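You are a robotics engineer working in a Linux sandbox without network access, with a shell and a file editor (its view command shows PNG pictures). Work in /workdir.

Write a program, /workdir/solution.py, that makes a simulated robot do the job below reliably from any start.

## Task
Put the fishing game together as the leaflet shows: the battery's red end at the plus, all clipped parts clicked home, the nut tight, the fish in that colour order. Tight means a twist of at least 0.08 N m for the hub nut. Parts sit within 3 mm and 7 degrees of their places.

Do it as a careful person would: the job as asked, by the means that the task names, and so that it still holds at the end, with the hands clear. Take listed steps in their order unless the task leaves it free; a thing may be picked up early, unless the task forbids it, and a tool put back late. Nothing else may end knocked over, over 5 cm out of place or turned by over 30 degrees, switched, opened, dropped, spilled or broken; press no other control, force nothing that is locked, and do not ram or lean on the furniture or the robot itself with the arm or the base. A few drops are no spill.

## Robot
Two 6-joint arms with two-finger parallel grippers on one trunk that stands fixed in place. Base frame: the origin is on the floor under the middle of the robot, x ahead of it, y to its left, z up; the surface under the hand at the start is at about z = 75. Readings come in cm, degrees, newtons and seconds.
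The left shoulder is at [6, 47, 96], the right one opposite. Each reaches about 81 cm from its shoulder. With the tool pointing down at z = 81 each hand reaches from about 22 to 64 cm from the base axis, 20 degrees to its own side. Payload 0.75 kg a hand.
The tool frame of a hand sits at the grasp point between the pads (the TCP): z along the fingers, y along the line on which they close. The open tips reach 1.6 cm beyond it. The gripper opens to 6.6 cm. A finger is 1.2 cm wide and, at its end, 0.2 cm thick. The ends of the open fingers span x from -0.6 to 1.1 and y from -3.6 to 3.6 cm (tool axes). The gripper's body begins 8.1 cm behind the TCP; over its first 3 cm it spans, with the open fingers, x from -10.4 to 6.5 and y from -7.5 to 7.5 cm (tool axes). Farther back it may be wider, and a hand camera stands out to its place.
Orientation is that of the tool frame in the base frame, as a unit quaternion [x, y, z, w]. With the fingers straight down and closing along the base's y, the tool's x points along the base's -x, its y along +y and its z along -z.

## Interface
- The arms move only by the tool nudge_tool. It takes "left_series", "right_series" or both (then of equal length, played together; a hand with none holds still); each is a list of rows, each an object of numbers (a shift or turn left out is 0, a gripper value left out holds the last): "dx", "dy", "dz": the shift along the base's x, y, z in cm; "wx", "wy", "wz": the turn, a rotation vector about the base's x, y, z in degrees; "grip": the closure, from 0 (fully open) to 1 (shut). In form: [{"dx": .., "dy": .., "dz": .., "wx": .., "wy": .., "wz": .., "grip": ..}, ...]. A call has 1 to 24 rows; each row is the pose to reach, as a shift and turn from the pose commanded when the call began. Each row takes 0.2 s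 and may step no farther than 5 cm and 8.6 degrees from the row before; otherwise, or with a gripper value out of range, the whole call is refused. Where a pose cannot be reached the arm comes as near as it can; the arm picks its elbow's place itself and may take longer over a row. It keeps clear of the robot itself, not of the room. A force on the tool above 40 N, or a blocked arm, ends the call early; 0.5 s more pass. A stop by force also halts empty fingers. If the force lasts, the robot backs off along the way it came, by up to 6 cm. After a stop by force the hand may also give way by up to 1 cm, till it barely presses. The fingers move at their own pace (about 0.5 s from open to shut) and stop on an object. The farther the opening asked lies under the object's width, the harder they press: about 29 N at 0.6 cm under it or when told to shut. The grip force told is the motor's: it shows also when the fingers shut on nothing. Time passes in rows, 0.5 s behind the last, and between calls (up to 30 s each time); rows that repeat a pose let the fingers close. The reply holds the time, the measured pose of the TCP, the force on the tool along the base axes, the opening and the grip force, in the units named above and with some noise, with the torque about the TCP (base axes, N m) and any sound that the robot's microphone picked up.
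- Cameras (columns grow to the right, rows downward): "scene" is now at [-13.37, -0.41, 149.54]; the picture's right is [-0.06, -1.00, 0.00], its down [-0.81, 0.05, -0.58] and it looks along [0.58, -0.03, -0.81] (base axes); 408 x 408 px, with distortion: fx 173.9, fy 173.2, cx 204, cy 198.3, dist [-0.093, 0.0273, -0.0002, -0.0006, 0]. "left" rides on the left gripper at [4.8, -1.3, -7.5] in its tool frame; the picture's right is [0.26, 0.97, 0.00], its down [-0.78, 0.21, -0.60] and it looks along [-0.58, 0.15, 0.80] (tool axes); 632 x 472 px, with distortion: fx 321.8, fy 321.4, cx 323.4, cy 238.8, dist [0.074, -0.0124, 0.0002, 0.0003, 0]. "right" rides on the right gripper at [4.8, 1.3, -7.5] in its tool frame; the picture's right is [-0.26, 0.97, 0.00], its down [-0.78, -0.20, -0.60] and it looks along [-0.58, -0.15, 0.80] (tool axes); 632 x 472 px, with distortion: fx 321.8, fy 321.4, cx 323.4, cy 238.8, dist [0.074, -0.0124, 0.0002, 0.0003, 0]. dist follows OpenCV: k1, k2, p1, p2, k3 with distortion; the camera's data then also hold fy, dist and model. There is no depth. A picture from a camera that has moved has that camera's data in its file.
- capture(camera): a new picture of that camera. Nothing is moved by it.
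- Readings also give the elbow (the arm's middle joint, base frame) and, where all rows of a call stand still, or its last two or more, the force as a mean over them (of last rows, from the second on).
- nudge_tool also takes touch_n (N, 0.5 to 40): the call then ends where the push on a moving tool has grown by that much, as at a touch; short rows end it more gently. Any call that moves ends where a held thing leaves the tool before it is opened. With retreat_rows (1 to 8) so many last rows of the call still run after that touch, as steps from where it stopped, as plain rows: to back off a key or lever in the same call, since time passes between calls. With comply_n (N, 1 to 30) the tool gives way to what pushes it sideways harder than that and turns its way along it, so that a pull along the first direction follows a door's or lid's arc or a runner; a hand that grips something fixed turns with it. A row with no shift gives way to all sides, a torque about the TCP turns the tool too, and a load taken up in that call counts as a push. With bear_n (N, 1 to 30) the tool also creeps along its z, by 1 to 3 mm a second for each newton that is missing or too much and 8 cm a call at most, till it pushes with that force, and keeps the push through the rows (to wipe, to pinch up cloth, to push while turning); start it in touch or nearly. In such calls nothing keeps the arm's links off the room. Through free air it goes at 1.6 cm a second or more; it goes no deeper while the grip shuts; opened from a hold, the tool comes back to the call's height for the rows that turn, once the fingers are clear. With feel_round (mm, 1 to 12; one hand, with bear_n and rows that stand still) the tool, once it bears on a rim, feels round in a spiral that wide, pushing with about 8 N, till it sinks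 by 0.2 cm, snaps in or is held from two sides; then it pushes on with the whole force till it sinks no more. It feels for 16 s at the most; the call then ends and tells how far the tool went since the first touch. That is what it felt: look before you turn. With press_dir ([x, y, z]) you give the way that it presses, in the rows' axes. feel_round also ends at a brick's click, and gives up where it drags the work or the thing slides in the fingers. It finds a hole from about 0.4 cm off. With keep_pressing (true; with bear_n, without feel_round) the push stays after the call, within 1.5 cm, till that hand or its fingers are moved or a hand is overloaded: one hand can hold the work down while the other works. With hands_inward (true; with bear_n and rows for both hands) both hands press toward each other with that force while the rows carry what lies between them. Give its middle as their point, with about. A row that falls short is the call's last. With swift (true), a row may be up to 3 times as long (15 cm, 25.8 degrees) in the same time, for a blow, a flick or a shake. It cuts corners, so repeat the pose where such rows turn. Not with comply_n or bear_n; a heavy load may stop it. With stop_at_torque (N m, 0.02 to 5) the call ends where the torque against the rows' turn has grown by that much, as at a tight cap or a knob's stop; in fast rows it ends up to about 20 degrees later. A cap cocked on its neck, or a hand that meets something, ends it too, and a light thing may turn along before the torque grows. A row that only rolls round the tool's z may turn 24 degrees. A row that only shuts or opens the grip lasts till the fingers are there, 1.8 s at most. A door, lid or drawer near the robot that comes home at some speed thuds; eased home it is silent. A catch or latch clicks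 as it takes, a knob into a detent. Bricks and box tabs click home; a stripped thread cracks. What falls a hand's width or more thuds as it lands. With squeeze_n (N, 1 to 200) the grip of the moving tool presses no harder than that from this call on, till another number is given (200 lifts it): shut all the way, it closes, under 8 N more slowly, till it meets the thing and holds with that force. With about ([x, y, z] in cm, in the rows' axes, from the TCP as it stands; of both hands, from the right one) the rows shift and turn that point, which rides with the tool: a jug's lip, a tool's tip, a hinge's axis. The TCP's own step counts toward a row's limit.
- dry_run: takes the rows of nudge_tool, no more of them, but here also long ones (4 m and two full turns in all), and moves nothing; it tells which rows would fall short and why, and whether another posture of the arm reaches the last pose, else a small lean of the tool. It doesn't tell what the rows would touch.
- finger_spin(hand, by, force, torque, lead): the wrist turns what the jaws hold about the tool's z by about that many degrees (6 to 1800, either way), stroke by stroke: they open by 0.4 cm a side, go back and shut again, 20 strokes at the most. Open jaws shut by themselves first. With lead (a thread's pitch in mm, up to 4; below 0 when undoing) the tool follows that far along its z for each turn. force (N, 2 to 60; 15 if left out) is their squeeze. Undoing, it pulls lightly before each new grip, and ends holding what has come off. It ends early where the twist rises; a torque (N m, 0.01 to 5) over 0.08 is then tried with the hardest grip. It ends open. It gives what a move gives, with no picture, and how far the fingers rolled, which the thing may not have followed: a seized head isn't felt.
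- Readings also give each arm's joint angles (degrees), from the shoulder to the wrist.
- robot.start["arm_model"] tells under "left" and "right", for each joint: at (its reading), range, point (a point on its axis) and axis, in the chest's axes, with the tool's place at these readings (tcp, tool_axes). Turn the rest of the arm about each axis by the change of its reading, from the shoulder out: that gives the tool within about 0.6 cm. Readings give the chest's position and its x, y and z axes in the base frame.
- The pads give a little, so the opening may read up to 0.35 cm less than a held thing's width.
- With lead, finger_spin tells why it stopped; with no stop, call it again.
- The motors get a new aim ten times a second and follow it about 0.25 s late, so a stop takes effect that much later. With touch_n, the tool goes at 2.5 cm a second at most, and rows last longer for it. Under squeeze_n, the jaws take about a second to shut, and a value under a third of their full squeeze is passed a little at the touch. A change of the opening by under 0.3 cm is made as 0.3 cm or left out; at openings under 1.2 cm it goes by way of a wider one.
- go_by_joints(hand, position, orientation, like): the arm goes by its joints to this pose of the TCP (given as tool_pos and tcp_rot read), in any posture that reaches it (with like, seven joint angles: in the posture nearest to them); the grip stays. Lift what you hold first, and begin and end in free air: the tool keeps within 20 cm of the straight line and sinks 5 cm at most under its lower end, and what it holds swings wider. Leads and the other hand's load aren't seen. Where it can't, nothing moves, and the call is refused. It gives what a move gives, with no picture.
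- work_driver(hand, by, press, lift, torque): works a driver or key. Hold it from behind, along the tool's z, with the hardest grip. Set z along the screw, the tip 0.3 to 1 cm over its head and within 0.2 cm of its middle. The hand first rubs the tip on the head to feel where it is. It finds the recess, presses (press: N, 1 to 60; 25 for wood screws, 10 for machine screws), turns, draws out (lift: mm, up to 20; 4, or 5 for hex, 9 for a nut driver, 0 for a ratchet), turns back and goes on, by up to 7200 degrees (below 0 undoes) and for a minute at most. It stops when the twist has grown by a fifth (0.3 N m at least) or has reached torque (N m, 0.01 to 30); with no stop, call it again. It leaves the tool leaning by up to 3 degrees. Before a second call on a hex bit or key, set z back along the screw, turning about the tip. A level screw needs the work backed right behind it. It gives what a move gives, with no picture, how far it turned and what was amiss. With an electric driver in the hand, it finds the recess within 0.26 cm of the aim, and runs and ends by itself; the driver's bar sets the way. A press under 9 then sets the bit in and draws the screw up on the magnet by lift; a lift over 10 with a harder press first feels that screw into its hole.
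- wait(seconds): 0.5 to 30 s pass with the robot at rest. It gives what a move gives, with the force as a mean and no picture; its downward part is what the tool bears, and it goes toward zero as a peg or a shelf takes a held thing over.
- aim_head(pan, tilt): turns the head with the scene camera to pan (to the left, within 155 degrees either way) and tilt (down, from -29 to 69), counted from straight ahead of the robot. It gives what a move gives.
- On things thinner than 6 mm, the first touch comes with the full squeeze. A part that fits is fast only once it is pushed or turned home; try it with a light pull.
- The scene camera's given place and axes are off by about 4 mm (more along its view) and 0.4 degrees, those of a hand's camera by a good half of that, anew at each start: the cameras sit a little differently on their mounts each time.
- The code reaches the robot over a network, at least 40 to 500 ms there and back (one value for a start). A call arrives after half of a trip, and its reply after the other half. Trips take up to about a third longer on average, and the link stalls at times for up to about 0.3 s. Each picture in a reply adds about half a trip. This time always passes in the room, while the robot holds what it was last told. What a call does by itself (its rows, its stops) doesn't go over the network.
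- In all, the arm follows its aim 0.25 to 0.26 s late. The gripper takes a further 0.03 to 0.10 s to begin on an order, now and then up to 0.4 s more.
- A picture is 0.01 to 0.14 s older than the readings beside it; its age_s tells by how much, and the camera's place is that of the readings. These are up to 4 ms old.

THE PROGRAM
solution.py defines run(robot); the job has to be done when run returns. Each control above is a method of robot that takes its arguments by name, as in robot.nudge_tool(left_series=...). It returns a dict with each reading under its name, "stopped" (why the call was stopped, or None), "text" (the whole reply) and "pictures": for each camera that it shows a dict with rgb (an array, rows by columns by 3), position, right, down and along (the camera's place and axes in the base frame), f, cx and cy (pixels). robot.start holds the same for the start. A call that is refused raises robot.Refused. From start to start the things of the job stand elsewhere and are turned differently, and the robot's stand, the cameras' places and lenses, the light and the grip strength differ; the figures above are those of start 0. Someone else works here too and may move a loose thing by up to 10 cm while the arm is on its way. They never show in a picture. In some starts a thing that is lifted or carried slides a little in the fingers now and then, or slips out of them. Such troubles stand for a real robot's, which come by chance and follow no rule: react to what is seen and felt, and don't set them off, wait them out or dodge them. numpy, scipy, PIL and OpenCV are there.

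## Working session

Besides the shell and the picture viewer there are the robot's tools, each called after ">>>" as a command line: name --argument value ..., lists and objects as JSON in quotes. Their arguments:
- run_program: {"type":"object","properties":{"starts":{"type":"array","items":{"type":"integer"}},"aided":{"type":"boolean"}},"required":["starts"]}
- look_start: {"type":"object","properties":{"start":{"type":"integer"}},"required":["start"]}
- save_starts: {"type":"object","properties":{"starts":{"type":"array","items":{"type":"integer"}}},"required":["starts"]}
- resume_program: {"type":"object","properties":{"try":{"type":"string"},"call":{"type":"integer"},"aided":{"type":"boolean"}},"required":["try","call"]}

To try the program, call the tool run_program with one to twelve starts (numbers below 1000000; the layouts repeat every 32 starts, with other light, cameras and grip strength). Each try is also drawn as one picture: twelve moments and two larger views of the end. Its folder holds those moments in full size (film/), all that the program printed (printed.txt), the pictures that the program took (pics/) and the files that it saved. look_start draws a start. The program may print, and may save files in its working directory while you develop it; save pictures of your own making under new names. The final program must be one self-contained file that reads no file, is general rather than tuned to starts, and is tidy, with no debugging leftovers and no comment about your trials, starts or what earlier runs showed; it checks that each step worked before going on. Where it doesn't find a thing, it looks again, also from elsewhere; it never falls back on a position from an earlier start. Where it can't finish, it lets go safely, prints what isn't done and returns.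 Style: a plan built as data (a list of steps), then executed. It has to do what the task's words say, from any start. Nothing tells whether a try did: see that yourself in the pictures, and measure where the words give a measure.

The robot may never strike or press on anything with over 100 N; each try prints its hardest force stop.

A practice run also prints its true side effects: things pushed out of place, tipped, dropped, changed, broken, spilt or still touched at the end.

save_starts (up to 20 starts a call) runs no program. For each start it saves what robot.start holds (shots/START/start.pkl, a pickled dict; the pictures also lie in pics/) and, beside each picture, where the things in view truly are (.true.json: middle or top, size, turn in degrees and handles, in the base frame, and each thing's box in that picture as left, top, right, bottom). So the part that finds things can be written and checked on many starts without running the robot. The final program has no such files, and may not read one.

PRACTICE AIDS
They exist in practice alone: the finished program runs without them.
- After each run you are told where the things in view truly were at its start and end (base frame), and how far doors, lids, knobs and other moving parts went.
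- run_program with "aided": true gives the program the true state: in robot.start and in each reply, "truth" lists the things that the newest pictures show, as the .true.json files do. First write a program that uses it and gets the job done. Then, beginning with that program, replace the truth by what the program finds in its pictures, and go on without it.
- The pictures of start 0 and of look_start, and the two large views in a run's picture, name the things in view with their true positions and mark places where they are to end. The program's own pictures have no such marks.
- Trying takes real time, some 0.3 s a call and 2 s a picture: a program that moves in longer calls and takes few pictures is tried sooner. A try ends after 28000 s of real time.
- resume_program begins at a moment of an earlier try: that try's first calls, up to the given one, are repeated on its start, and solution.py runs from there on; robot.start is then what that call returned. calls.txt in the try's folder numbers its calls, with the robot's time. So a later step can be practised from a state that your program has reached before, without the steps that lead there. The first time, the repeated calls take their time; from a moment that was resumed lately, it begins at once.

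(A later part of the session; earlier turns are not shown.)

```bash
cd /workdir; cat src/d_arm.py
```

```text
# ---------------------------------------------------------------- room to move in

class Terrain:
    """The height of everything on the table, widened by several margins."""
    CELL, CORNER, SIZE = .1, np.array([-28., -62.]), (700, 1240)
    MARGINS = .1, .4, 1.3

    def __init__(self, bodies, ground=None):
        self.heights = np.zeros(self.SIZE, np.float32) if ground is None else ground.heights.copy()
        for shape, where in bodies:
            for solid in shape.solids:
                self.add(solid, where)
        self.widened = {}

    def add(self, solid, where):
        corners = (carry(where, solid.corners)[:, :2] - self.CORNER) / self.CELL
        low = np.clip(np.floor(corners.min(0)), 0, self.SIZE).astype(int)
        high = np.clip(np.ceil(corners.max(0)) + 1, 0, self.SIZE).astype(int)
        xs, ys = (np.arange(low[k], high[k]) * self.CELL + self.CORNER[k] - where[k, 3] for k in (0, 1))
        top, bottom = np.full((len(xs), len(ys)), 99.), np.full((len(xs), len(ys)), -99.)
        for (a, b, c), d in zip(solid.planes[:, :3] @ where[:3, :3].T, solid.planes[:, 3]):
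            level = (.03 - d - a * xs[:, None] - b * ys) / (c if abs(c) > 1e-4 else 1e-4)
            top, bottom = (np.minimum(top, level), bottom) if c > -1e-4 else (top, np.maximum(bottom, level))
        patch = self.heights[low[0]:high[0], low[1]:high[1]]
        np.maximum(patch, np.where(top >= bottom, top + where[2, 3] - .03, 0), out=patch)

    def height(self, points, level=None):
        if level is not None and level not in self.widened:
            across = 2 * round(self.MARGINS[level] / self.CELL) + 1
            self.widened[level] = cv2.dilate(self.heights, cv2.getStructuringElement(cv2.MORPH_ELLIPSE, (across,) * 2))
        cells = np.clip((points[..., :2] - self.CORNER) / self.CELL + .5, 0, np.subtract(self.SIZE, 1)).astype(int)
        return (self.heights if level is None else self.widened[level])[cells[..., 0], cells[..., 1]]

    def headroom(self, poses, points, level):
        points = carry(poses, points)
        return (points[..., 2] - self.height(points, level)).min(-1)

    def hand_room(self, poses, opening, extra=0):
        """How far the hand is above what lies under it; extra widens the margins."""
        parts = zip(hand_points(round(opening, 1)), (0, .3, 1))
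        return np.min([self.headroom(poses, points, int(np.clip(level + extra, 0, 2))) - spare
                       for level, (points, spare) in enumerate(parts)], 0)


# ---------------------------------------------------------------- the arms

UPPER_ARM, FOREARM, HAND = np.array([5.955, 0, 30]), 30., 20.
LONGEST = norm(UPPER_ARM) + FOREARM
JOINT_RANGE = np.array([(-170, 170), (-95, 67), (26, 170), (-160, 160), (12, 119), (-169, 169)]) * DEG
CAMERA_MOUNTS = {1: twisted(np.array([4.77, -1.27, -7.5, -.544, -.419, 1.264])),
                 -1: twisted(np.array([4.77, 1.27, -7.52, -.449, -.583, 1.76]))}
# How far the joints' zeros, the shoulder and the camera's mount may be off at first.
ERROR_SPREAD = np.r_[np.array([1, 1, 1, 3, 3, 3]) * DEG, 2, 2, 1, np.array([.6, .6, 3]) * DEG,
                     .2, .2, .5, np.array([.2, .2, .2]) * DEG]
STIFFNESS = np.array([1.3, 4, 4, 1.3, 1.3, 1.3]) * 100 / DEG
FINE_JOINTS = [1, 3, 4, 5]


def about(axis, angles):
    """Rotations about the x (0), y (1) or z (2) axis."""
    out = np.zeros(np.shape(angles) + (3, 3))
    a, b = (axis + 1) % 3, (axis + 2) % 3
    out[..., axis, axis] = 1
    out[..., a, a] = out[..., b, b] = np.cos(angles)
    out[..., b, a] = np.sin(angles)
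    out[..., a, b] = -out[..., b, a]
    return out


def forward(q):
    """The tool's pose, seen from the shoulder."""
    q = np.moveaxis(q, -1, 0)
    upper = about(2, q[0]) @ about(1, q[1])
    fore = upper @ about(1, q[2] - np.pi / 2)
    hand = fore @ about(0, q[3]) @ about(1, q[4]) @ about(0, q[5])
    return pose(upper @ UPPER_ARM + fore[..., 0] * FOREARM + hand[..., 0] * HAND, hand @ about(1, np.pi / 2))


def triangle_angle(a, b, opposite):
    return np.arccos(np.clip((a * a + b * b - opposite ** 2) / (2 * a * b), -1, 1))


def backward(tool):
    """Joint angles for tool poses seen from the shoulder; the elbow is straight where they are out of reach."""
    wrist = tool[..., :3, 3] - HAND * tool[..., :3, 2]
    a, b, c = norm(UPPER_ARM), FOREARM, np.minimum(norm(wrist), LONGEST - 1e-6)
    rise = np.arctan2(wrist[..., 2], norm(wrist[..., :2])) + triangle_angle(a, c, b)
    crook = np.arctan2(UPPER_ARM[0], UPPER_ARM[2])
    q0, q1 = np.arctan2(wrist[..., 1], wrist[..., 0]), np.pi / 2 - rise - crook
    q2 = np.pi - triangle_angle(a, b, c) + crook
    w = about(1, np.pi / 2 - q1 - q2) @ about(2, -q0) @ tool[..., :3, :3] @ about(1, -np.pi / 2)
    return np.stack([q0, q1, q2, np.arctan2(w[..., 1, 0], -w[..., 2, 0]), np.arccos(np.clip(w[..., 0, 0], -1, 1)),
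                     np.arctan2(w[..., 0, 1], w[..., 0, 2])], -1)


def slopes_of(q):
    """The tool's shift and turn for each joint's turn, a row for each joint."""
    return gap(forward(q + 1e-5 * np.eye(6)), forward(q)) / 1e-5


def in_range(q):
    return ((q > JOINT_RANGE[:, 0]) & (q < JOINT_RANGE[:, 1])).all(-1)


def lag(q, direction):
    """How far the soft joints stay behind their command: by weight, and by friction against their direction."""
    slope = q[..., 1] + q[..., 2] - np.pi / 2
    elbow = (UPPER_ARM[0] * np.cos(q[..., 1]) + UPPER_ARM[2] * np.sin(q[..., 1])) / 30
    fore = np.cos(slope)
    hand = (fore * np.cos(q[..., 4]) - np.sin(slope) * np.cos(q[..., 3]) * np.sin(q[..., 4])) / 3
    shoulder, nothing = 3 * elbow + 2 * fore + hand, np.zeros_like(fore)
    roll = -fore * np.sin(q[..., 3]) * np.sin(q[..., 4]) / 3
    bend = (fore * np.cos(q[..., 3]) * np.cos(q[..., 4]) - np.sin(slope) * np.sin(q[..., 4])) / 3
    weight = np.stack([nothing, .47 + .232 * shoulder, .28 * (2 * fore + hand), 2 * roll, 1.35 * bend, nothing], -1)
    friction = np.array([.28, .06, .36, .09, .05, .33]) + shoulder[..., None] * np.array([0, .155, 0, 0, 0, 0])
    return (friction * direction - weight) * DEG


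def tool_rotation(yaw, lean=0., sway=0.):
    """Fingers down with the camera toward the robot, then leaning away from the camera, sideways, and turned."""
    return about(2, yaw) @ about(1, -lean) @ about(0, sway) @ np.diag([-1., 1, -1])


class Arm:
    """One arm: where its hand truly is in the work frame, and how to get it somewhere."""

    def __init__(self, robot, name, stand):
        self.robot, self.name = robot, name
        self.side = 1 if name == 'left' else -1
        self.shoulder = np.array([6, 47 * self.side, 96.])
        self.stand = stand @ pose(self.shoulder)
        self.set_errors(np.zeros(18))
        self.sightings, self.biases, self.tint = [], [np.zeros(3)], np.zeros(3, np.float32)
        self.read(robot.start)
        self.load = self.work = None
        self.anchor()

    def set_errors(self, errors):
        self.errors = errors
        self.frame = self.stand @ twisted(errors[6:12])
        self.mount = CAMERA_MOUNTS[self.side] @ twisted(errors[12:])

    def follow_base(self, where):
        """The base was seen at this pose, where the work frame has to have it at its origin."""
        self.stand = inverse(where) @ self.stand
        self.set_errors(self.errors)

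    def read(self, reply):
        """Join the rounded readings of the joints and of the tool's pose."""
        self.reply, self.opening = reply, reply[self.name + '_width']
        self.told = pose(reply[self.name + '_tool_pos'] - self.shoulder,
                         Rotation.from_quat(reply[self.name + '_tcp_rot']).as_matrix())
        joints = np.delete(reply[self.name + '_joint angles'], 2) * DEG * [-self.side, 1, 1, -self.side, 1, -self.side]
        weights = np.repeat([.07, .7], 3)
        slopes = slopes_of(joints) * weights
        joints += np.linalg.solve(slopes @ slopes.T + np.eye(6), slopes @ (gap(self.told, forward(joints)) * weights))
        self.angles = backward(shifted(forward(joints), -np.median(self.biases[-15:], 0)))

    def tool_at(self, angles):
        return self.frame @ forward(angles + self.errors[:6])

    def angles_for(self, tool):
        return backward(inverse(self.frame) @ tool) - self.errors[:6]

    @property
    def tool(self):
        return self.tool_at(self.angles)

    @property
    def tuned(self):
        return len(self.sightings) > 6

    def call(self, control, **arguments):
        """Use a control of the robot, take in its readings, and listen for the click of the part at work."""
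        try:
            self.read(getattr(self.robot, control)(**arguments))
        except self.robot.Refused as refusal:
            raise Trouble(f'{control} was refused: {refusal}') from None
        if self.work and any(sound in self.reply.get('heard', '') for sound in ('snap', 'click')):
            self.work.clicked = True
        return self.reply

    def follow(self, path, opening=None, free=True, extra=0, **options):
        """Send the joints along a path of rows, each commanded ahead by their lag. free: it ends without touch."""
        directions, last = [], self.angles
        for angles in path:
            moving = abs(angles - last) > .03 * DEG
            self.direction = np.where(moving, np.sign(angles - last), self.direction)
            last = np.where(moving, angles, last)
            directions.append(self.direction)
        arrived = self.send(path + lag(path, np.array(directions)) + extra, opening, **options)
        if arrived and free:
            self.rebase(self.doubt)
        return arrived

    def bend(self, angles, point):
        """How far the command has to lead the joints for each newton straight down at a point of the tool."""
        slopes, lever = slopes_of(angles), forward(angles)[:3, :3] @ point
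        return -(slopes[:, :3] + np.cross(slopes[:, 3:], lever)) @ self.frame[2, :3] / STIFFNESS

    def press(self, goal, force, point=PAD):
        """Go to a tool pose and push straight down there, with so many newtons at a point of the tool."""
        path = self.line(goal, .25)
        forces = np.r_[np.zeros(len(path)), np.linspace(0, force, int(force / 5) + 2)[1:], force]
        path = path[np.minimum(np.arange(len(forces)), len(path) - 1)]
        return self.follow(path, free=False, extra=np.outer(forces, self.bend(path[-1], point)))

    def relax(self, opening=None, **options):
        """Command the pose that the hand has, so that it neither pushes nor creeps."""
        self.direction = np.zeros(6)
        self.send([self.angles + lag(self.angles, 0)], opening, **options)

    def anchor(self):
        """Relax by an absolute command, after which the command is known exactly."""
        self.direction = np.zeros(6)
        self.rebase()
        tool, self.doubt = forward(self.aim), .35
        self.call('go_by_joints', hand=self.name, like=self.reply[self.name + '_joint angles'],
                  position=(tool[:3, 3] + self.shoulder + np.median(self.biases[-15:], 0)).tolist(),
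                  orientation=Rotation.from_matrix(tool[:3, :3]).as_quat().tolist())

    def send(self, aims, opening=None, **options):
        """Command these joint angles row by row; False if the arm fell short or made a stop that was asked for."""
        corners = np.array([self.aim, *aims])
        steps = gap(forward(corners[1:]), forward(corners[:-1]))
        counts = np.maximum(norm(steps[:, :3]) / 4.5, norm(steps[:, 3:]) / (8 * DEG)).astype(int) + 1
        aims = np.concatenate([np.linspace(a, b, count + 1)[1:] for a, b, count in zip(corners, corners[1:], counts)])
        for first in range(0, len(aims), 24):
            steps = gap(forward(aims[first:first + 24]), forward(self.aim)) / np.repeat([1, DEG], 3)
            rows = [dict(zip(('dx', 'dy', 'dz', 'wx', 'wy', 'wz'), step)) for step in steps.tolist()]
            if opening is not None:
                rows = [dict(row, grip=float(np.clip(1 - opening / WIDEST, 0, 1))) for row in rows]
            self.call('nudge_tool', **{self.name + '_series': rows}, **options)
            self.aim = aims[first + len(rows) - 1]
            stopped = self.reply['stopped']
            if stopped or 'out of reach' in self.reply['text']:
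                print('  STOP', stopped, [l for l in self.reply['text'].splitlines() if 'reach' in l], file=LOG)
                self.anchor()
                if stopped and not options.keys() & {'stop_at_torque', 'touch_n'}:
                    raise Trouble(f'the {self.name} arm {stopped}')
                return False
        return True

    def miss(self, goal, point):
        """From a point that rides with the tool to where it would be with the tool at the goal."""
        return (carry(goal, point[None]) - carry(self.tool, point[None]))[0]

    def line(self, goal, step):
        """Rows straight to a tool pose."""
        start = self.tool
        shift, twist = goal[:3, 3] - start[:3, 3], turn_vector(goal[:3, :3] @ start[:3, :3].T)
        count = int(max(norm(shift) / step, norm(twist) / (5 * DEG)) + .99) or 1
        return self.angles_for(np.array([shifted(spun(start, twist * k / count), shift * k / count)
                                         for k in range(1, count + 1)]))

    def glide(self, goal, step=1., opening=None, **options):
        return self.follow(self.line(goal, step), opening, **options)

    def fine_turns(self, angles, point, shift, roll=0.):
        """The turns of the joints that shift a point of the tool and roll it. Only the shoulder's pitch and the
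        wrist take part: the other joints stick and jump, so they are left at rest."""
        tool, slopes = self.tool_at(angles), slopes_of(angles + self.errors[:6])[FINE_JOINTS]
        shifts, turns = slopes[:, :3] @ self.frame[:3, :3].T, slopes[:, 3:] @ self.frame[:3, :3].T
        out = np.zeros(6)
        out[FINE_JOINTS] = np.linalg.solve(np.c_[shifts + np.cross(turns, tool[:3, :3] @ point), turns @ tool[:3, 2]].T,
                                           np.r_[shift, roll])
        return out

    def inch(self, goal, point, way=Z, **options):
        """Bring a point of the tool exactly to where the goal has it: first across this way, then along it."""
        path, end, drop = [self.angles], carry(goal, point[None])[0], self.miss(goal, point) @ way
        for share in np.linspace(1, 0, int(abs(drop) / .25) + 2)[1:]:
            tool = self.tool_at(path[-1])
            shift = end - share * drop * way - carry(tool, point[None])[0]
            path.append(path[-1] + self.fine_turns(path[-1], point, shift, gap(goal, tool)[3:] @ tool[:3, 2]))
        self.direction[[0, 2]] = 0
        return self.follow(np.array(path[1:]), **options)

    def rub(self, shift, point):
        """Shift a point of the tool slowly, and keep the push that it has."""
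        self.send(self.aim + np.linspace(0, self.fine_turns(self.angles, point, shift), 4)[1:])

    def approach(self, goal, point):
        """Come down to a tool pose in steps that get finer."""
        self.glide(shifted(goal, .7 * Z), .5)
        for height in (.3, 0):
            self.inch(shifted(goal, height * Z), point)

    def grip(self, opening, **options):
        """Move the fingers while the arm rests."""
        if self.direction.any():
            self.relax(opening, **options)
        self.send([self.aim], opening, **options)

    def twist(self):
        """The mean torque that the wrist bears against a clockwise turn about the vertical, with its own friction."""
        torques = [self.call('wait', seconds=.5)[self.name + '_torque'] for _ in range(2)]
        print([round(float(t @ self.told[:3, 2] / self.told[2, 2]), 2) for t in torques], end='', file=LOG)
        return np.mean(torques, 0) @ self.told[:3, 2] / self.told[2, 2]

    def rebase(self, share=1):
        """The joints tell where the command stands: believe them by this share, and less so the next time."""
        told = self.angles + lag(self.angles, self.direction)
        self.aim = told if share == 1 else self.aim + share * (told - self.aim)
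        self.doubt = max(share / (1 + share), .35)

    def paced(self, corners, stride=3.5):
        """Rows along a line through these joint angles, easing in and out."""
        corners = np.array(corners)
        shares = np.linspace(0, len(corners) - 1, 20 * len(corners))

        def along(at):
            return np.stack([np.interp(at, np.arange(len(corners)), column) for column in corners.T], -1)

        tools = forward(along(shares))
        turns = Rotation.from_matrix(tools[1:, :3, :3] @ tools[:-1, :3, :3].transpose(0, 2, 1)).magnitude()
        effort = np.maximum(norm(np.diff(tools[:, :3, 3], axis=0)) / stride, turns / (6.3 * DEG))
        effort = np.r_[0, np.cumsum(effort + 1e-9)]
        count = int(effort[-1] + 2.5)
        speeds = np.minimum(np.minimum(np.arange(1, count + 1) / 1.5, np.arange(count, 0, -1) / 2.5), 1)
        return along(np.interp(np.cumsum(speeds) / speeds.sum() * effort[-1], effort, shares))

    def raised(self, angles, height):
        """The same hand higher up, drawn in as far as the reach demands."""
        tool = shifted(forward(angles), Z * height)
        wrist = tool[:3, 3] - HAND * tool[:3, 2]
        excess = norm(wrist[:2]) - np.sqrt(max((LONGEST - 1) ** 2 - wrist[2] ** 2, 1))
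        return backward(shifted(tool, -max(excess, 0) * unit(wrist * [1, 1, 0]))) if height else angles

    def travel(self, goal, terrain, load=None, opening=None):
        """Go to these joint angles over everything in the way; load: points of a held thing in the tool frame."""
        def clear(angles):
            tools, widths = self.tool_at(angles), (self.opening, opening or self.opening)
            room = np.minimum(*(terrain.hand_room(tools, width, 2) for width in widths))
            return (room if load is None else np.minimum(room, terrain.headroom(tools, load, 2))).min() > 1.2

        lifts = [next((h for h in range(12) if clear(self.raised(end, h))), 12) for end in (self.angles, goal)]
        for extra in (0, 1.5, 3, 5, 8, 12, 18):
            tops = [self.raised(end, lift + extra) for end, lift in zip((self.angles, goal), lifts)]
            if clear(np.linspace(*tops, 40)):
                break
        path = self.paced([self.angles, *tops, goal])
        if not (self.follow(path, opening) or self.follow(self.paced([self.angles, tops[1], goal]), opening)):
            raise Trouble(f'the {self.name} arm does not get where it should')

    def picture(self):
        """A view from the hand's camera, with the fingers masked out."""
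        shot = self.robot.capture(camera=self.name)['pictures'][self.name]
        told = shifted(camera_pose(shot), -self.shoulder) @ inverse(CAMERA_MOUNTS[self.side])
        if angle_between(told[:3, 2], self.told[:3, 2]) < .15 * DEG:
            self.biases.append(self.told[:3, 3] - told[:3, 3])
        view = View(shot, None, self.tint)
        self.angles = backward(told)
        view.arm, view.angles = self, self.angles
        self.place(view)
        view.where, placed = self.mount, view.where
        for side, span in itertools.product((1, -1), zip(FINGER[:-1, 0], FINGER[1:, 0])):
            corners = [(x, side * y, z) for z in span for x, y in itertools.product(*finger_section(z, self.opening))]
            outline = cv2.convexHull(view.project(np.array(corners)).clip(-4000, 4000).astype(np.int32))
            cv2.fillConvexPoly(view.open, outline, 0)
        view.open, view.where = cv2.erode(view.open, np.ones((7, 7), np.uint8)), placed
        return view

    def place(self, view):
        view.where = self.tool_at(view.angles) @ self.mount

    def sight(self, view, fit):
        """Take in where a picture showed the base, and work out the arm's errors anew."""
        information = fit.firmness @ np.linalg.inv(np.eye(6) + leeway(.02, .03) @ fit.firmness)
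        values, vectors = np.linalg.eigh(information)
        self.sightings.append((view.angles, view.where, fit.where, (vectors * np.sqrt(values.clip(0))).T))
        angles, assumed, seen, roots = map(np.array, zip(*self.sightings))

        def misfits(errors):
            self.set_errors(errors)
            expected = assumed @ inverse(self.tool_at(angles) @ self.mount)
            return np.r_[(roots @ gap(expected, seen)[..., None]).ravel(), errors / ERROR_SPREAD]

        loss = 'cauchy' if self.tuned else 'linear'
        self.set_errors(least_squares(misfits, self.errors, x_scale=ERROR_SPREAD, loss=loss, f_scale=3, max_nfev=8).x)
        self.place(view)

    def viewpoint(self, target, yaw, lean, distance, terrain, sway=0):
        """Joint angles for looking at the target, as nearly as can be from the side asked for."""
        offsets = np.array(list(itertools.product(range(-90, 91, 15), range(-30, 51, 8), (1, .85, 1.15, 1.35, 1.6))))
        tools = pose(rotation=tool_rotation(yaw + offsets[:, 0] * DEG, lean + offsets[:, 1] * DEG, sway))
        cameras = tools @ self.mount
        sight = unit(cameras[:, :3, :3] @ [0, -.3, 1])
        tools = shifted(tools, target - cameras[:, :3, 3] - distance * offsets[:, 2:] * sight)
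        angles = self.angles_for(tools)
        cost = (offsets[:, 0] / 30) ** 2 + (offsets[:, 1] / 15) ** 2 + (np.log(offsets[:, 2]) / .2) ** 2
        for k in np.argsort(cost):
            if in_range(angles[k]) and terrain.hand_room(tools[k], WIDEST, 2) > 1.5:
                return angles[k]
        return None

    def bearing(self, point):
        """The direction in which the arm reaches toward a point."""
        offset = point - self.frame[:3, 3]
        return np.arctan2(offset[1], offset[0])
```

```bash
cd /workdir; sed -n 1,290p src/g_job.py
```

```text
# ---------------------------------------------------------------- taking and carrying

FIXTURE = Shape(BASE.solids + FITTINGS.solids, spacing=.2)
FINGERTIPS = np.array([.35, 0, 1.6])
# How far a held part may be from where it is thought to be (in tool axes), sitting firm or having slid.
SITTING = ((leeway([.15, .04, .06], [2, 5, 2]), (16, 8, 4, 3)), (leeway([.4, .06, .5], [4, 20, 4]), (30, 16, 8, 4, 3)))


class Hands(Bench):
    """Taking parts, looking at them and setting them down."""
    last_grips, failed_grips = (), ()

    def refit(self, part, views, spread):
        """Fit a part anew where it is thought to be, or a little way off."""
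        shape, others = part.kind.shape, self.around(part)
        near, far = (fit_pose(shape, part.where, views, spread, reaches, others)
                     for reaches in ((14, 7, 4, 3), (36, 16, 7, 4, 3)))
        fit = far if far.score > near.score + .06 else near
        share = fill(shape, fit.where, views, others)
        print('  refit', part.kind.name, round(near.score, 2), round(far.score, 2), round(share, 2), (fit.where - part.where)[:3, 3].round(2), fit.where[:3, 3].round(2), round(part.kind.unlikeness(fit.where, part.where) / DEG), DEBUG('refit', views[0], [(shape, fit.where)], part), file=LOG)
        if fit.score < .22 or fit.score * (share + .4) < .2:
            raise Trouble(f'the {part.kind.name} is not where it should be')
        part.where = fit.where

    def take(self, part, leg):
        """Grip the part and lift it."""
        arm, out, planned = leg.arm, way_out(leg.tool), part.where
        self.make_way(arm)
        terrain = self.terrain(part)
        play = next((p for p in (1, .7) if terrain.hand_room(leg.tool, opened(leg.width, p), 1) > TIP_ROOM), .4)
        arm.travel(arm.angles_for(shifted(leg.tool, 4 * out)), self.terrain(), opening=opened(leg.width, play))
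        upright = part.kind.round and abs(planned[2, 2]) > .99
        self.refit(part, [arm.picture()], leeway([.4, .4, .04], [1, 1, .1 if upright else 6]))
        tool = part.where @ inverse(planned) @ leg.tool
        arm.glide(shifted(tool, 2 * out))
        arm.inch(tool, PAD, out, free=False)
        for _ in range(2):
            if norm(arm.miss(tool, PAD) * [1, 1, 1.3]) > .27:
                print('  off part', arm.miss(tool, PAD).round(2), arm.reply[arm.name + '_force'], file=LOG)
                arm.inch(shifted(tool, .6 * out), PAD, out)
                arm.inch(tool, PAD, out, free=False)
        if arm.miss(tool, PAD) @ out < -.5:
            raise Trouble(f'the fingers do not get down round the {part.kind.name}')
        arm.grip(0, squeeze_n=200)
        print('  at part', arm.miss(tool, PAD).round(2), 'width', arm.opening, file=LOG)
        if not .7 * leg.width < arm.opening < leg.width + .45:
            arm.grip(opened(leg.width, play))
            raise Trouble(f'the fingers have not got the {part.kind.name}')
        arm.held = inverse(arm.tool) @ part.where
        arm.held[1, 3] -= (arm.held @ inverse(part.where) @ tool @ np.r_[PAD, 1])[1]
        arm.load, arm.width, arm.source = part, leg.width, part.where
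        arm.glide(shifted(arm.tool, 2.5 * out))

    def inspect(self, arm, margin=.06):
        """Look where the base is and how the part sits in the hand; it has slid if that fits better by the margin."""
        view, part = arm.picture(), arm.load
        part.where = arm.tool @ arm.held
        base = fit_pose(FIXTURE, np.eye(4), [view], leeway([.15, .15, .01], [.02, .02, .3]), (12, 6, 3),
                        [other.body for other in self.parts if norm(other.place[:2]) < 16], 500)
        if base.score > .35 and norm(part.place[:2]) < 14:
            for each in self.arms:
                each.follow_base(base.where)
            arm.place(view)
        shape, tool, others = part.kind.shape, arm.tool, self.around(part)
        axes = np.kron(np.eye(2), tool[:3, :3])
        firm, slid = (fit_pose(shape, tool @ arm.held, [view], axes @ spread @ axes.T, reaches, others)
                      for spread, reaches in SITTING)
        fit = slid if slid.score > firm.score + margin or firm.score < .25 else firm
        print('  in hand', round(firm.score, 2), round(slid.score, 2), (gap(inverse(tool) @ fit.where @ inverse(arm.held) @ pose(PAD), pose(PAD)) / [1, 1, 1, DEG, DEG, DEG]).round(2), 'base', round(base.score, 2), (carry(base.where, part.place[None])[0] - part.place)[:2].round(2), fit.where[:3, 3].round(2), DEBUG('in hand', view, [(shape, fit.where), (FIXTURE, np.eye(4))], part), file=LOG)
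        if fit.score < .2:
            raise Trouble(f'the {part.kind.name} has turned in the fingers')
        part.where, arm.held = fit.where, inverse(tool) @ fit.where
        return view

    def aligned(self, arm, tool, goal):
        """The tool pose near this one that puts the held part at the goal."""
        where = tool @ arm.held
        twist = swing(where[:3, 2], goal[:3, 2]) if arm.load.kind.round else turn_vector(goal[:3, :3] @ where[:3, :3].T)
        return pose(goal[:3, 3], turn(twist) @ where[:3, :3]) @ inverse(arm.held)

    def holding(self, arm, goal, terrain):
        """The cost of having the held part at a pose, and the tool pose for it."""
        grip = Grips(inverse(arm.held)[None], np.array([arm.width]), 0)
        costs, tools = holds([arm], arm.load.kind, grip, goal, terrain, .25, -.25)
        return costs[0], tools[0]

    def bring(self, arm, goal, height):
        """Carry the part to this height over its goal. Returns the tool pose that would put it there."""
        terrain = self.terrain(arm.load)
        cost, tool = self.holding(arm, goal, terrain)
        if np.isinf(cost):
            raise Trouble(f'the {arm.load.kind.name} sits badly in the fingers')
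        arm.travel(arm.angles_for(shifted(tool, height * Z)), terrain, carry(arm.held, arm.load.kind.points))
        return tool

    def let_go(self, arm):
        arm.relax()
        part, arm.load = arm.load, None
        part.where = arm.tool @ arm.held
        arm.grip(opened(arm.width, .3))
        arm.glide(shifted(arm.tool, 4 * way_out(arm.tool)))

    def set_down(self, arm, stop):
        part, tool = arm.load, self.bring(arm, stop, 2.3)
        self.inspect(arm)
        tool = self.aligned(arm, tool, stop)
        arm.glide(shifted(tool, .8 * Z))
        arm.inch(shifted(tool, -.15 * Z), arm.held[:3, 3], free=False)
        self.let_go(arm)
        part.where = pose(np.r_[part.place[:2], stop[2, 3]], stop[:3, :3])
        self.refit(part, [arm.picture()], leeway([.4, .4, .04], [3, 3, 6]))

    def fetch(self, part, goal, clearing=True):
        """Take the part in a grip that suits its goal, setting it down on the way if need be. Where the fingers have
        no room, another part is moved aside, or else this one is gripped higher up."""
        for _ in range(6):
            terrain = self.terrain(part)
            legs = (choose_leg(self.arms, part, goal, terrain, self.failed_grips, lift) for lift in (0, .3, .6))
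            leg = next(legs)
            if not leg and clearing and self.make_room(part, goal):
                continue
            leg = leg or next(filter(None, legs), None)
            if not leg:
                break
            self.last_grips = leg.grip,
            self.take(part, leg)
            if leg.stop is None:
                return leg.arm
            self.set_down(leg.arm, leg.stop)
        raise Trouble(f'no grip gets the {part.kind.name} to its place')

    def make_room(self, part, goal):
        """Move a loose part aside that keeps the fingers from this one. False if there is none."""
        for other in sorted(self.parts, key=lambda other: other.kind.span):
            if other is part or other.placed or norm(other.place - part.place) > 6 + other.kind.span:
                continue
            kind, terrain = other.kind, self.terrain(other)
            stops = [stop for stop in stopovers(kind, terrain)
                     if terrain.height(stop[:3, 3]) < BAY_FLOOR and norm(stop[:3, 3] - part.place) > 7 + kind.span]
            if stops and choose_leg(self.arms, part, goal, self.terrain(part, other)):
                stop = min(stops, key=lambda stop: self.effort(other, stop) + 4 * kind.unlikeness(stop, other.where))
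                self.set_down(self.fetch(other, stop, False), stop)
                return True
        return False

    def effort(self, part, where):
        """The cost of the handiest grip on the part at a pose."""
        return holds(self.arms, part.kind, part.kind.grips, where, self.terrain(part), .4)[0].min()

    def unload(self, arm):
        """Empty the hand after a trouble and lift it clear. True if the part that it held is at a known place."""
        part, known = arm.load, False
        try:
            if part:
                arm.grip(0)
                if part.clicked or arm.opening < .5 * arm.width:
                    self.let_go(arm)
                else:
                    arm.glide(shifted(arm.tool, 3 * Z))
                    terrain = self.terrain(part)
                    stops = list(stopovers(part.kind, terrain)) or [arm.source]
                    self.set_down(arm, min(stops, key=lambda stop: self.holding(arm, stop, terrain)[0]))
                    known = True
        except Trouble as trouble:
            print(f'{trouble}; putting it down as it is')
            if arm.load:
                self.put_down_anyhow(arm)
        arm.glide(arm.tool_at(arm.raised(arm.angles, 4)))
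        return known

    def put_down_anyhow(self, arm):
        """Lower a part whose seat in the hand is not known onto a free place, till it touches, and open."""
        terrain = self.terrain(arm.load)
        spots = [stop[:3, 3] for stop in stopovers(arm.load.kind, terrain)]
        if spots:
            spot = min(spots, key=lambda spot: norm(spot - arm.tool[:3, 3]) + norm(spot - arm.frame[:3, 3]))
            spot = np.r_[spot[:2], terrain.height(spot)]
            rotation = tool_rotation(arm.bearing(spot), -15 * DEG)
            tool = pose(spot + .8 * Z - rotation @ PAD, rotation)
            arm.travel(arm.angles_for(shifted(tool, 5 * Z)), terrain, carry(arm.held, arm.load.kind.points))
            arm.glide(tool, .3, touch_n=8)
        self.let_go(arm)


# ---------------------------------------------------------------- putting together

OFFSETS = np.stack(np.meshgrid(*[np.arange(-.5, .51, .025)] * 2, [0], indexing='ij'), -1)[:, :, 0]
CLIP_FORCES = 13, 21, 28
# A part that is this far from its place is not in its opening, and is not pushed.
ASTRAY = .6
# The nut: degrees for each row of a stroke and for its whole thread, its lead for each degree, a tight one's twist,
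# the push on it while it turns, and the rows of a stroke near the thread's end.
NUT_ROW, NUT_TRAVEL, NUT_LEAD, NUT_TWIST, NUT_PUSH, SHORT_STROKE = 6, 2160, .1 / 360, .1, 4, 7
STEERING = 3 * DEG


class Job(Hands):
    """The actions of the plan."""
    thread_left = NUT_TRAVEL

    def placed(self, name):
        return next(part for part in self.parts if part.placed and part.kind.name == name)

    def fish(self):
        return [part for part in self.parts if part.placed and part.placed.turning]

    def goal_of(self, step, steering=0):
        """Where the step's part belongs. The fish's places turn with the turntable; steering turns them back."""
        if not step.turning:
            return step.goal
        yaw = turn_vector(self.placed('turntable').where[:3, :3])[2]
        return spun(step.goal, Z * (yaw - np.clip(yaw, -steering, steering)), SPINDLE)

    def choose(self, step, attempt):
        """A part for the step: one that is on the game already, or else the loose ones in turn, the handiest first."""
        kind, goal = KINDS[step.part], self.goal_of(step)
        if not any(part.kind is kind and not part.placed for part in self.parts):
            self.take_stock([kind])
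        loose = [part for part in self.parts if part.kind is kind and not part.placed]
        if not loose:
            raise Lost(f'no {kind.name} is to be found')
        nearest = min(loose, key=lambda part: norm(part.place - goal[:3, 3]))
        if len(loose) == 1 or norm(nearest.place - goal[:3, 3]) < 5:
            return nearest
        loose.sort(key=lambda part: (part.place[2] < 4.6,
                                     self.effort(part, part.where) + kind.unlikeness(part.where, goal)))
        return loose[attempt // 2 % len(loose)]

    def feel_in(self, arm, step, tool, offset):
        """Lower the held part onto the rim of its opening and rub it along till it sinks. Returns the places tried."""
        middle = arm.held[:3, 3]
        outward = heading(np.array(arm.bearing(tool[:3, 3])))
        arm.approach(shifted(tool, offset - .04 * outward + (step.rim + .3) * Z), middle)
        arm.inch(shifted(tool, offset - .04 * outward + (step.rim - .5) * Z), middle, free=False)
        tried = [-arm.miss(tool, middle)]
        if tried[0][2] > step.inside and arm.reply[arm.name + '_force'][2] < 4.5:
            arm.send([arm.aim + 3 * arm.bend(arm.angles, middle)])
            tried.append(-arm.miss(tool, middle))
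        way = -np.sign((tried[-1] - offset) @ outward)
        for _ in range(7):
            if tried[-1][2] < step.inside:
                break
            if way * (tried[-1] - offset) @ outward > .13:
                if np.ptp(np.array(tried) @ outward) > .3:
                    break
                way = -way
            arm.rub(.14 * way * outward, middle)
            tried.append(-arm.miss(tool, middle))
        print('  TAP', offset[:2].round(2), 'rim', step.rim, ' '.join(f'({t @ outward:.2f} {np.cross(outward, t)[2]:.2f} {t[2]:.2f})' for t in tried), arm.reply[arm.name + '_force'], file=LOG)
        return tried

    def sink(self, arm, step, tool):
        """Lower a part that has entered its opening, and keep it away from the neighbour that it might land on."""
        middle = arm.held[:3, 3]
        arm.inch(shifted(tool, step.aside), middle, free=False)
        for _ in range(4 * any(step.aside)):
            print('  SINK', -arm.miss(tool, middle).round(2), file=LOG)
            if -arm.miss(tool, middle)[2] > .4:
                arm.rub(step.aside, middle)

    def push(self, arm, step, tool, forces):
        """Push the held part down, harder each time, till it clicks. One that has slid off its place is led back."""
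        part, middle = arm.load, arm.held[:3, 3]
        for force in forces:
            offset = -arm.miss(tool, middle) * [1, 1, 0]
            if not part.clicked and norm(offset) < ASTRAY:
                arm.press(shifted(tool, offset * (1 - 1.5 * step.slides)), force, middle)
                print('  PRESS', force, -arm.miss(tool, middle).round(2), part.clicked, arm.reply[arm.name + '_force'], file=LOG)
        arm.relax()
        offset = -arm.miss(tool, middle)
        return part.clicked or (offset[2] < step.down and norm(offset[:2]) < ASTRAY and norm(offset * step.slides) < .2)

    def insert(self, arm, step, forces):
        """Feel the held part into its opening and push it home. Now and then its seat in the hand is judged afresh."""
        part, gripped, pushes = arm.load, arm.held, 0
        tool = self.bring(arm, self.goal_of(step), step.rim + 1.8)
        chances = np.exp(-.5 * (norm(OFFSETS) / .06) ** 2) + .04 * np.exp(-.5 * (norm(OFFSETS) / .18) ** 2)
        for attempt in range(8):
            arm.held, margin = (gripped, .16) if attempt % 3 == 2 else (arm.held, .06)
            view = self.inspect(arm, margin)
            if step.turning:
                self.follow_turntable([view])
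            tool = self.aligned(arm, tool, self.goal_of(step))
            offset = OFFSETS.reshape(-1, 3)[cv2.GaussianBlur(chances, (0, 0), 2).argmax()]
            tried = self.feel_in(arm, step, tool, offset)
            if tried[-1][2] < step.inside or part.clicked:
                pushes += 1
                if step.rim > 1:
                    self.sink(arm, step, self.aligned(arm, tool, self.goal_of(step, STEERING)))
                if self.push(arm, step, tool, forces):
```

```bash
cd /workdir; sed -n 290,560p src/g_job.py
```

```text
                if self.push(arm, step, tool, forces):
                    return
            for spot in tried:
                chances *= 1 - .6 * np.exp(-(norm((OFFSETS - spot) * [1, 1, 0]) / .08) ** 4)
            arm.glide(shifted(tool, (step.rim + 1.7) * Z))
            if pushes == 3:
                break
        raise Trouble(f'the {part.kind.name} does not go in')

    def thumb(self, part):
        """Push a part that sits in its clips home with the shut fingers."""
        point = carry(part.where @ part.kind.grips.tools[0], PAD[None])[0]
        point[2] = Terrain([part.body]).height(point, 1)
        yaws, leans = np.meshgrid(np.arange(0, 360, 15) * DEG, np.arange(0, 46, 15) * DEG)
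        rotations = tool_rotation(yaws.ravel(), leans.ravel())
        tools = pose(point - rotations @ FINGERTIPS, rotations)
        costs = np.array([strain(arm, tools) for arm in self.arms]) + (angle_between(tools[:, :3, 2], -Z) / .3) ** 2
        costs[:, self.terrain(part).hand_room(tools, 0) < 0] = np.inf
        which, best = np.unravel_index(costs.argmin(), costs.shape)
        arm, tool = self.arms[which], tools[best]
        self.make_way(arm)
        arm.travel(arm.angles_for(shifted(tool, 3 * Z)), self.terrain(), opening=0)
        arm.approach(shifted(tool, .3 * Z), FINGERTIPS)
        for force in CLIP_FORCES:
            if not part.clicked and -arm.miss(tool, FINGERTIPS)[2] < ASTRAY:
                arm.press(shifted(tool, -.1 * Z), force, FINGERTIPS)
                print('  THUMB', force, -arm.miss(tool, FINGERTIPS).round(2), part.clicked, arm.reply[arm.name + '_force'], file=LOG)
        arm.relax()
        arm.glide(shifted(arm.tool, 4 * Z), opening=4)

    def sits(self, part, step):
        """Whether the part is at its place. A fish's place may have turned a little farther than is known."""
        goal = self.goal_of(step)
        if step.turning:
            angle = swing((goal[:3, 3] - SPINDLE) * [1, 1, 0], (part.place - SPINDLE) * [1, 1, 0])
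            goal = spun(goal, angle.clip(-12 * DEG, 12 * DEG), SPINDLE)
        return norm(part.place - goal[:3, 3]) < .3 and part.kind.unlikeness(part.where, goal) < 7 * DEG

    def confirm(self, part, step, views):
        """See that the part is at its place."""
        part.where = self.goal_of(step)
        self.refit(part, views, leeway([.3, .3, .1], [2, 2, 5]))
        if not self.sits(part, step):
            raise Trouble(f'the {part.kind.name} does not sit at its place')

    def clip_in(self, step, part):
        """Push a part into its clips till it clicks."""
        if not part.clicked:
            arm = self.fetch(part, step.goal)
            self.insert(arm, step, CLIP_FORCES)
            self.let_go(arm)
        if not part.clicked:
            self.confirm(part, step, [arm.picture()])
            self.thumb(part)
        if not part.clicked:
            raise Trouble(f'the {part.kind.name} has not clicked home')
        part.where = step.goal
        DEBUG('clipped', self, part)

    def set_in(self, step, part):
        """Put a part onto the spindle or into its hole, where it rests by its weight."""
        if not self.sits(part, step):
            arm = self.fetch(part, self.goal_of(step))
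            self.insert(arm, step, [] if step.turning else [4])
            self.let_go(arm)
            views = [arm.picture()]
            if step.turning:
                self.follow_turntable(views)
            self.confirm(part, step, views)

    def follow_turntable(self, views, twins=ITSELF):
        """Fit the turntable anew: it may have turned on its spindle."""
        part = self.placed('turntable')
        fit = max((fit_pose(TURNTABLE, part.where @ twin, views, leeway([.06, .06, .02], [.1, .1, 3]), (12, 6, 3),
                            self.around(part)) for twin in twins), key=lambda fit: fit.score)
        print('  turntable', round(fit.score, 2), fit.where[:3, 3].round(2), round(np.arctan2(fit.where[1, 0], fit.where[0, 0]) / DEG, 1), file=LOG)
        if fit.score > .22:
            part.where = fit.where if len(twins) == 1 else part.kind.plain(fit.where)
            for fish in self.fish():
                fish.where = self.goal_of(fish.placed)

    def stroke(self, nut):
        """The arm that can turn the nut farthest in one grip, its tool poses clockwise, and where it holds the nut.
        A nearly straight arm is shunned: it does not keep its height."""
        terrain, best = self.terrain(nut), (0, None)
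        for arm, lean in itertools.product(self.arms, (0, 15, -15, 25, -25, 35, -35, 45, -45)):
            rotations = tool_rotation(np.arange(720, 0, -NUT_ROW) * DEG, lean * DEG)
            point = PAD * [lean != 0, 1, 1]
            tools = pose(nut.place + .3 * Z - rotations @ point, rotations)
            angles = arm.angles_for(tools)
            jumps = abs(np.diff(angles, axis=0)).max(1) > .3
            free = (strain(arm, tools) < 1.2) & (terrain.hand_room(tools, 4, 1) > .3)
            breaks = np.flatnonzero(np.r_[True, ~free[1:] | ~free[:-1] | jumps, True])
            rows = max(map(np.arange, breaks, breaks[1:]), key=len)
            worth = len(rows) / (50 + abs(lean)) * np.interp(np.median(angles[rows, 2]) / DEG, (35, 44), (.1, 1))
            if len(rows) > SHORT_STROKE and worth > best[0]:
                best = worth, (arm, tools[rows], point)
        if best[1] is None:
            raise Lost('no arm can turn the nut')
        print('  stroke', best[1][0].name, len(best[1][1]) * 6 - 6, 'tilt', round(angle_between(best[1][1][0][:3, 2], -Z) / DEG), file=LOG)
        return best[1]

    def grip_nut(self, arm, tool, point, squeeze):
        """Bring a point of the open hand to the nut and shut the fingers on it."""
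        for _ in range(3):
            for _ in range(3):
                if norm(arm.miss(tool, point) * [1, 1, .5]) > .12:
                    arm.inch(tool, point)
            arm.grip(0, squeeze_n=squeeze)
            print('  grip', arm.miss(tool, point).round(2), arm.opening, arm.reply[arm.name + '_grasp_force'], end='', file=LOG)
            if 2.1 < arm.opening < 2.9:
                return
            print(' MISSED', file=LOG)
            arm.grip(4)
            arm.anchor()
            tool = shifted(tool, -.2 * Z)
        raise Trouble('the fingers have not got the nut')

    def tighten(self, step, nut):
        """Run the nut down stroke by stroke, till it holds against the fingers in a fresh grip too. The hand bears
        on it all the while, or it would lift the light game."""
        nut.where = shifted(step.goal, NUT_LEAD * max(self.thread_left, 0) * Z)
        arm, stroke, point = self.stroke(nut)
        self.make_way(arm)
        arm.travel(arm.angles_for(shifted(stroke[0], 2.5 * Z)), self.terrain(), opening=4)
        arm.follow(arm.angles_for(shifted(stroke[:8], 2.5 * Z)))
        at, turned, resisted, friction = 0, 0, 0, arm.twist()
        print(' friction', friction, file=LOG)
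        for _ in range(70):
            tools = shifted(stroke, (step.goal[2, 3] + NUT_LEAD * max(self.thread_left, 0) - nut.place[2]) * Z)
            if at + SHORT_STROKE >= len(tools):
                arm.follow(arm.angles_for(shifted(tools[at::-1], .6 * Z)))
                at = 0
            elif at == 0:
                arm.glide(shifted(tools[0], .6 * Z))
            free_rows = 0 if resisted else (self.thread_left - 150) // NUT_ROW
            self.grip_nut(arm, tools[at], point, 16 if free_rows > 0 else 22)
            rows = min(max(free_rows, SHORT_STROKE), len(tools) - 1 - at)
            descent = np.outer(np.arange(rows), -NUT_ROW * NUT_LEAD * Z)
            path = arm.angles_for(shifted(tools[at + 1:at + rows + 1], descent))
            push = NUT_PUSH * np.array([arm.bend(angles, point) for angles in path])
            arrived = arm.follow(path, free=False, extra=push, stop_at_torque=1.3 * NUT_TWIST)
            rows = norm(gap(tools[at:at + rows + 1], arm.tool)[:, 3:]).argmin()
            at, turned, self.thread_left = at + rows, turned + NUT_ROW * rows, self.thread_left - NUT_ROW * rows
            twist = arm.twist() - friction
            resisted = resisted + 1 if twist > NUT_TWIST or not arrived else 0
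            print('  turned', turned, arm.miss(tools[at], point).round(2), arm.opening, 'twist', round(twist, 2), resisted, arm.reply[arm.name + '_force'], arm.reply['time'], arm.reply.get('heard', ''), file=LOG)
            arm.grip(4)
            tight = resisted == (2 if self.thread_left < 100 else 4)
            if tight or turned > NUT_TRAVEL + 720:
                break
        if not tight:
            self.thread_left = NUT_TRAVEL
            raise Trouble('the nut does not get tight')
        arm.glide(shifted(arm.tool, 4 * Z))
        self.confirm(nut, step, [arm.picture()])
        self.follow_turntable(self.look_round(nut.place - 2 * Z, 22), KINDS['turntable'].marks.twins)

    def carry_out(self, step):
        """Do one step; after a trouble, empty the hands, look for the part anew and try again."""
        self.failed_grips = ()
        for attempt in range(7):
            self.last_grips = ()
            part = self.placed(step.part) if step.action is Job.tighten else self.choose(step, attempt)
            for arm in self.arms:
                arm.work = part
            print('=====', step.part, attempt, self.arms[0].reply['time'], self.arms[1].reply['time'], file=LOG)
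            try:
                step.action(self, step, part)
                part.placed = part.placed or step
                return
            except Lost:
                raise
            except Trouble as trouble:
                print(f'{trouble}; trying again')
                print('TROUBLE', trouble, file=LOG)
                self.failed_grips += self.last_grips
                known = [self.unload(arm) for arm in self.arms if abs(arm.angles - PARKED).max() > 3 * DEG]
                if not any(known) and not part.clicked and not part.placed:
                    self.parts.remove(part)
                    self.take_stock([part.kind], part.place)
        raise Lost(f'the {step.part} could not be fitted')

    def shown(self, part, views):
        """Whether these views show a part that was fitted at its place."""
        try:
            self.confirm(part, part.placed, views)
        except Trouble:
            return False
        return True

    def review(self):
        """Look over the finished game. Returns the steps of the parts that are no longer seen at their places."""
        views = self.look_round(SPINDLE + 6 * Z, 24)
        self.follow_turntable(views)
        gone = [part for part in self.fish() if not self.shown(part, views)
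                and not self.shown(part, self.look_round(self.goal_of(part.placed)[:3, 3], 19))]
        for part in gone:
            print(f'a {part.kind.name} is not at its place; looking for it')
            print('TROUBLE review', part.kind.name, file=LOG)
            self.parts.remove(part)
        if gone:
            self.take_stock(self.missing(), SPINDLE)
        return [part.placed for part in gone]

    def withdraw(self):
        for arm in self.arms:
            try:
                if arm.load:
                    self.unload(arm)
                self.park(arm)
            except Trouble as trouble:
                print(trouble)


# ---------------------------------------------------------------- the plan

# rim: how far above its goal a part first meets its opening. inside: the height under which it has entered it.
# down: the height under which it may be let go. turning: the goal turns with the turntable. aside: the shift that
# keeps the part off its neighbour on the way down. slides: the axes along which a push may shift it.
Step = namedtuple('Step', 'action part goal rim inside down turning aside slides',
                  defaults=(0, 0, .15, False, 0 * Y, 0 * Y))
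PLAN = [
    Step(Job.clip_in, 'battery', pose((0, -11, 2.98), turn(90 * DEG * Y)), .1, .5),
    Step(Job.clip_in, 'motor', pose((0, -6.8, 3.38)), .33, .27, slides=X + Y),
    Step(Job.clip_in, 'cog', pose((0, -5.36, 4.42)), .9, .68, .3),
    Step(Job.clip_in, 'housing', pose((0, -8.82, 4.42)), .1, .5),
    Step(Job.set_in, 'turntable', pose(SPINDLE + 4.95 * Z), 4.05, 3.83, .3, aside=.12 * Y),
    Step(Job.set_in, 'nut', pose(SPINDLE + 7.7 * Z), .6, .38, .3),
    Step(Job.tighten, 'nut', pose(SPINDLE + 7.1 * Z)),
    *[Step(Job.set_in, f'{colour} fish', pose(SPINDLE + hole + 5.6 * Z), 1.2, .98, .5, turning=True)
      for hole, colour in zip(POND_HOLES, ('red', 'yellow', 'white') * 3)],
    *[Step(Job.clip_in, 'rod', pose((x, -1, 4.6), turn(-90 * DEG * X)), .1, .5, slides=Y) for x in (9.2, -9.2)],
]


def run(robot):
    job, left = None, list(PLAN)
    try:
        job = Job(robot, [KINDS[step.part] for step in PLAN if step.action is not Job.tighten])
        job.take_stock(job.wanted)
        for _ in range(3):
            while left:
                job.carry_out(left[0])
                left.pop(0)
            left = job.review()
            if not left:
                return print('The fishing game is put together.')
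        raise Lost('some parts are not seen at their places')
    except Exception as trouble:
        DEBUG('stopped', trouble)
        print(f'Stopped: {trouble}. Not done:', ', '.join(f'{step.part} ({step.action.__name__})' for step in left))
    finally:
        if job:
            job.withdraw()
        DEBUG('end', job)
```

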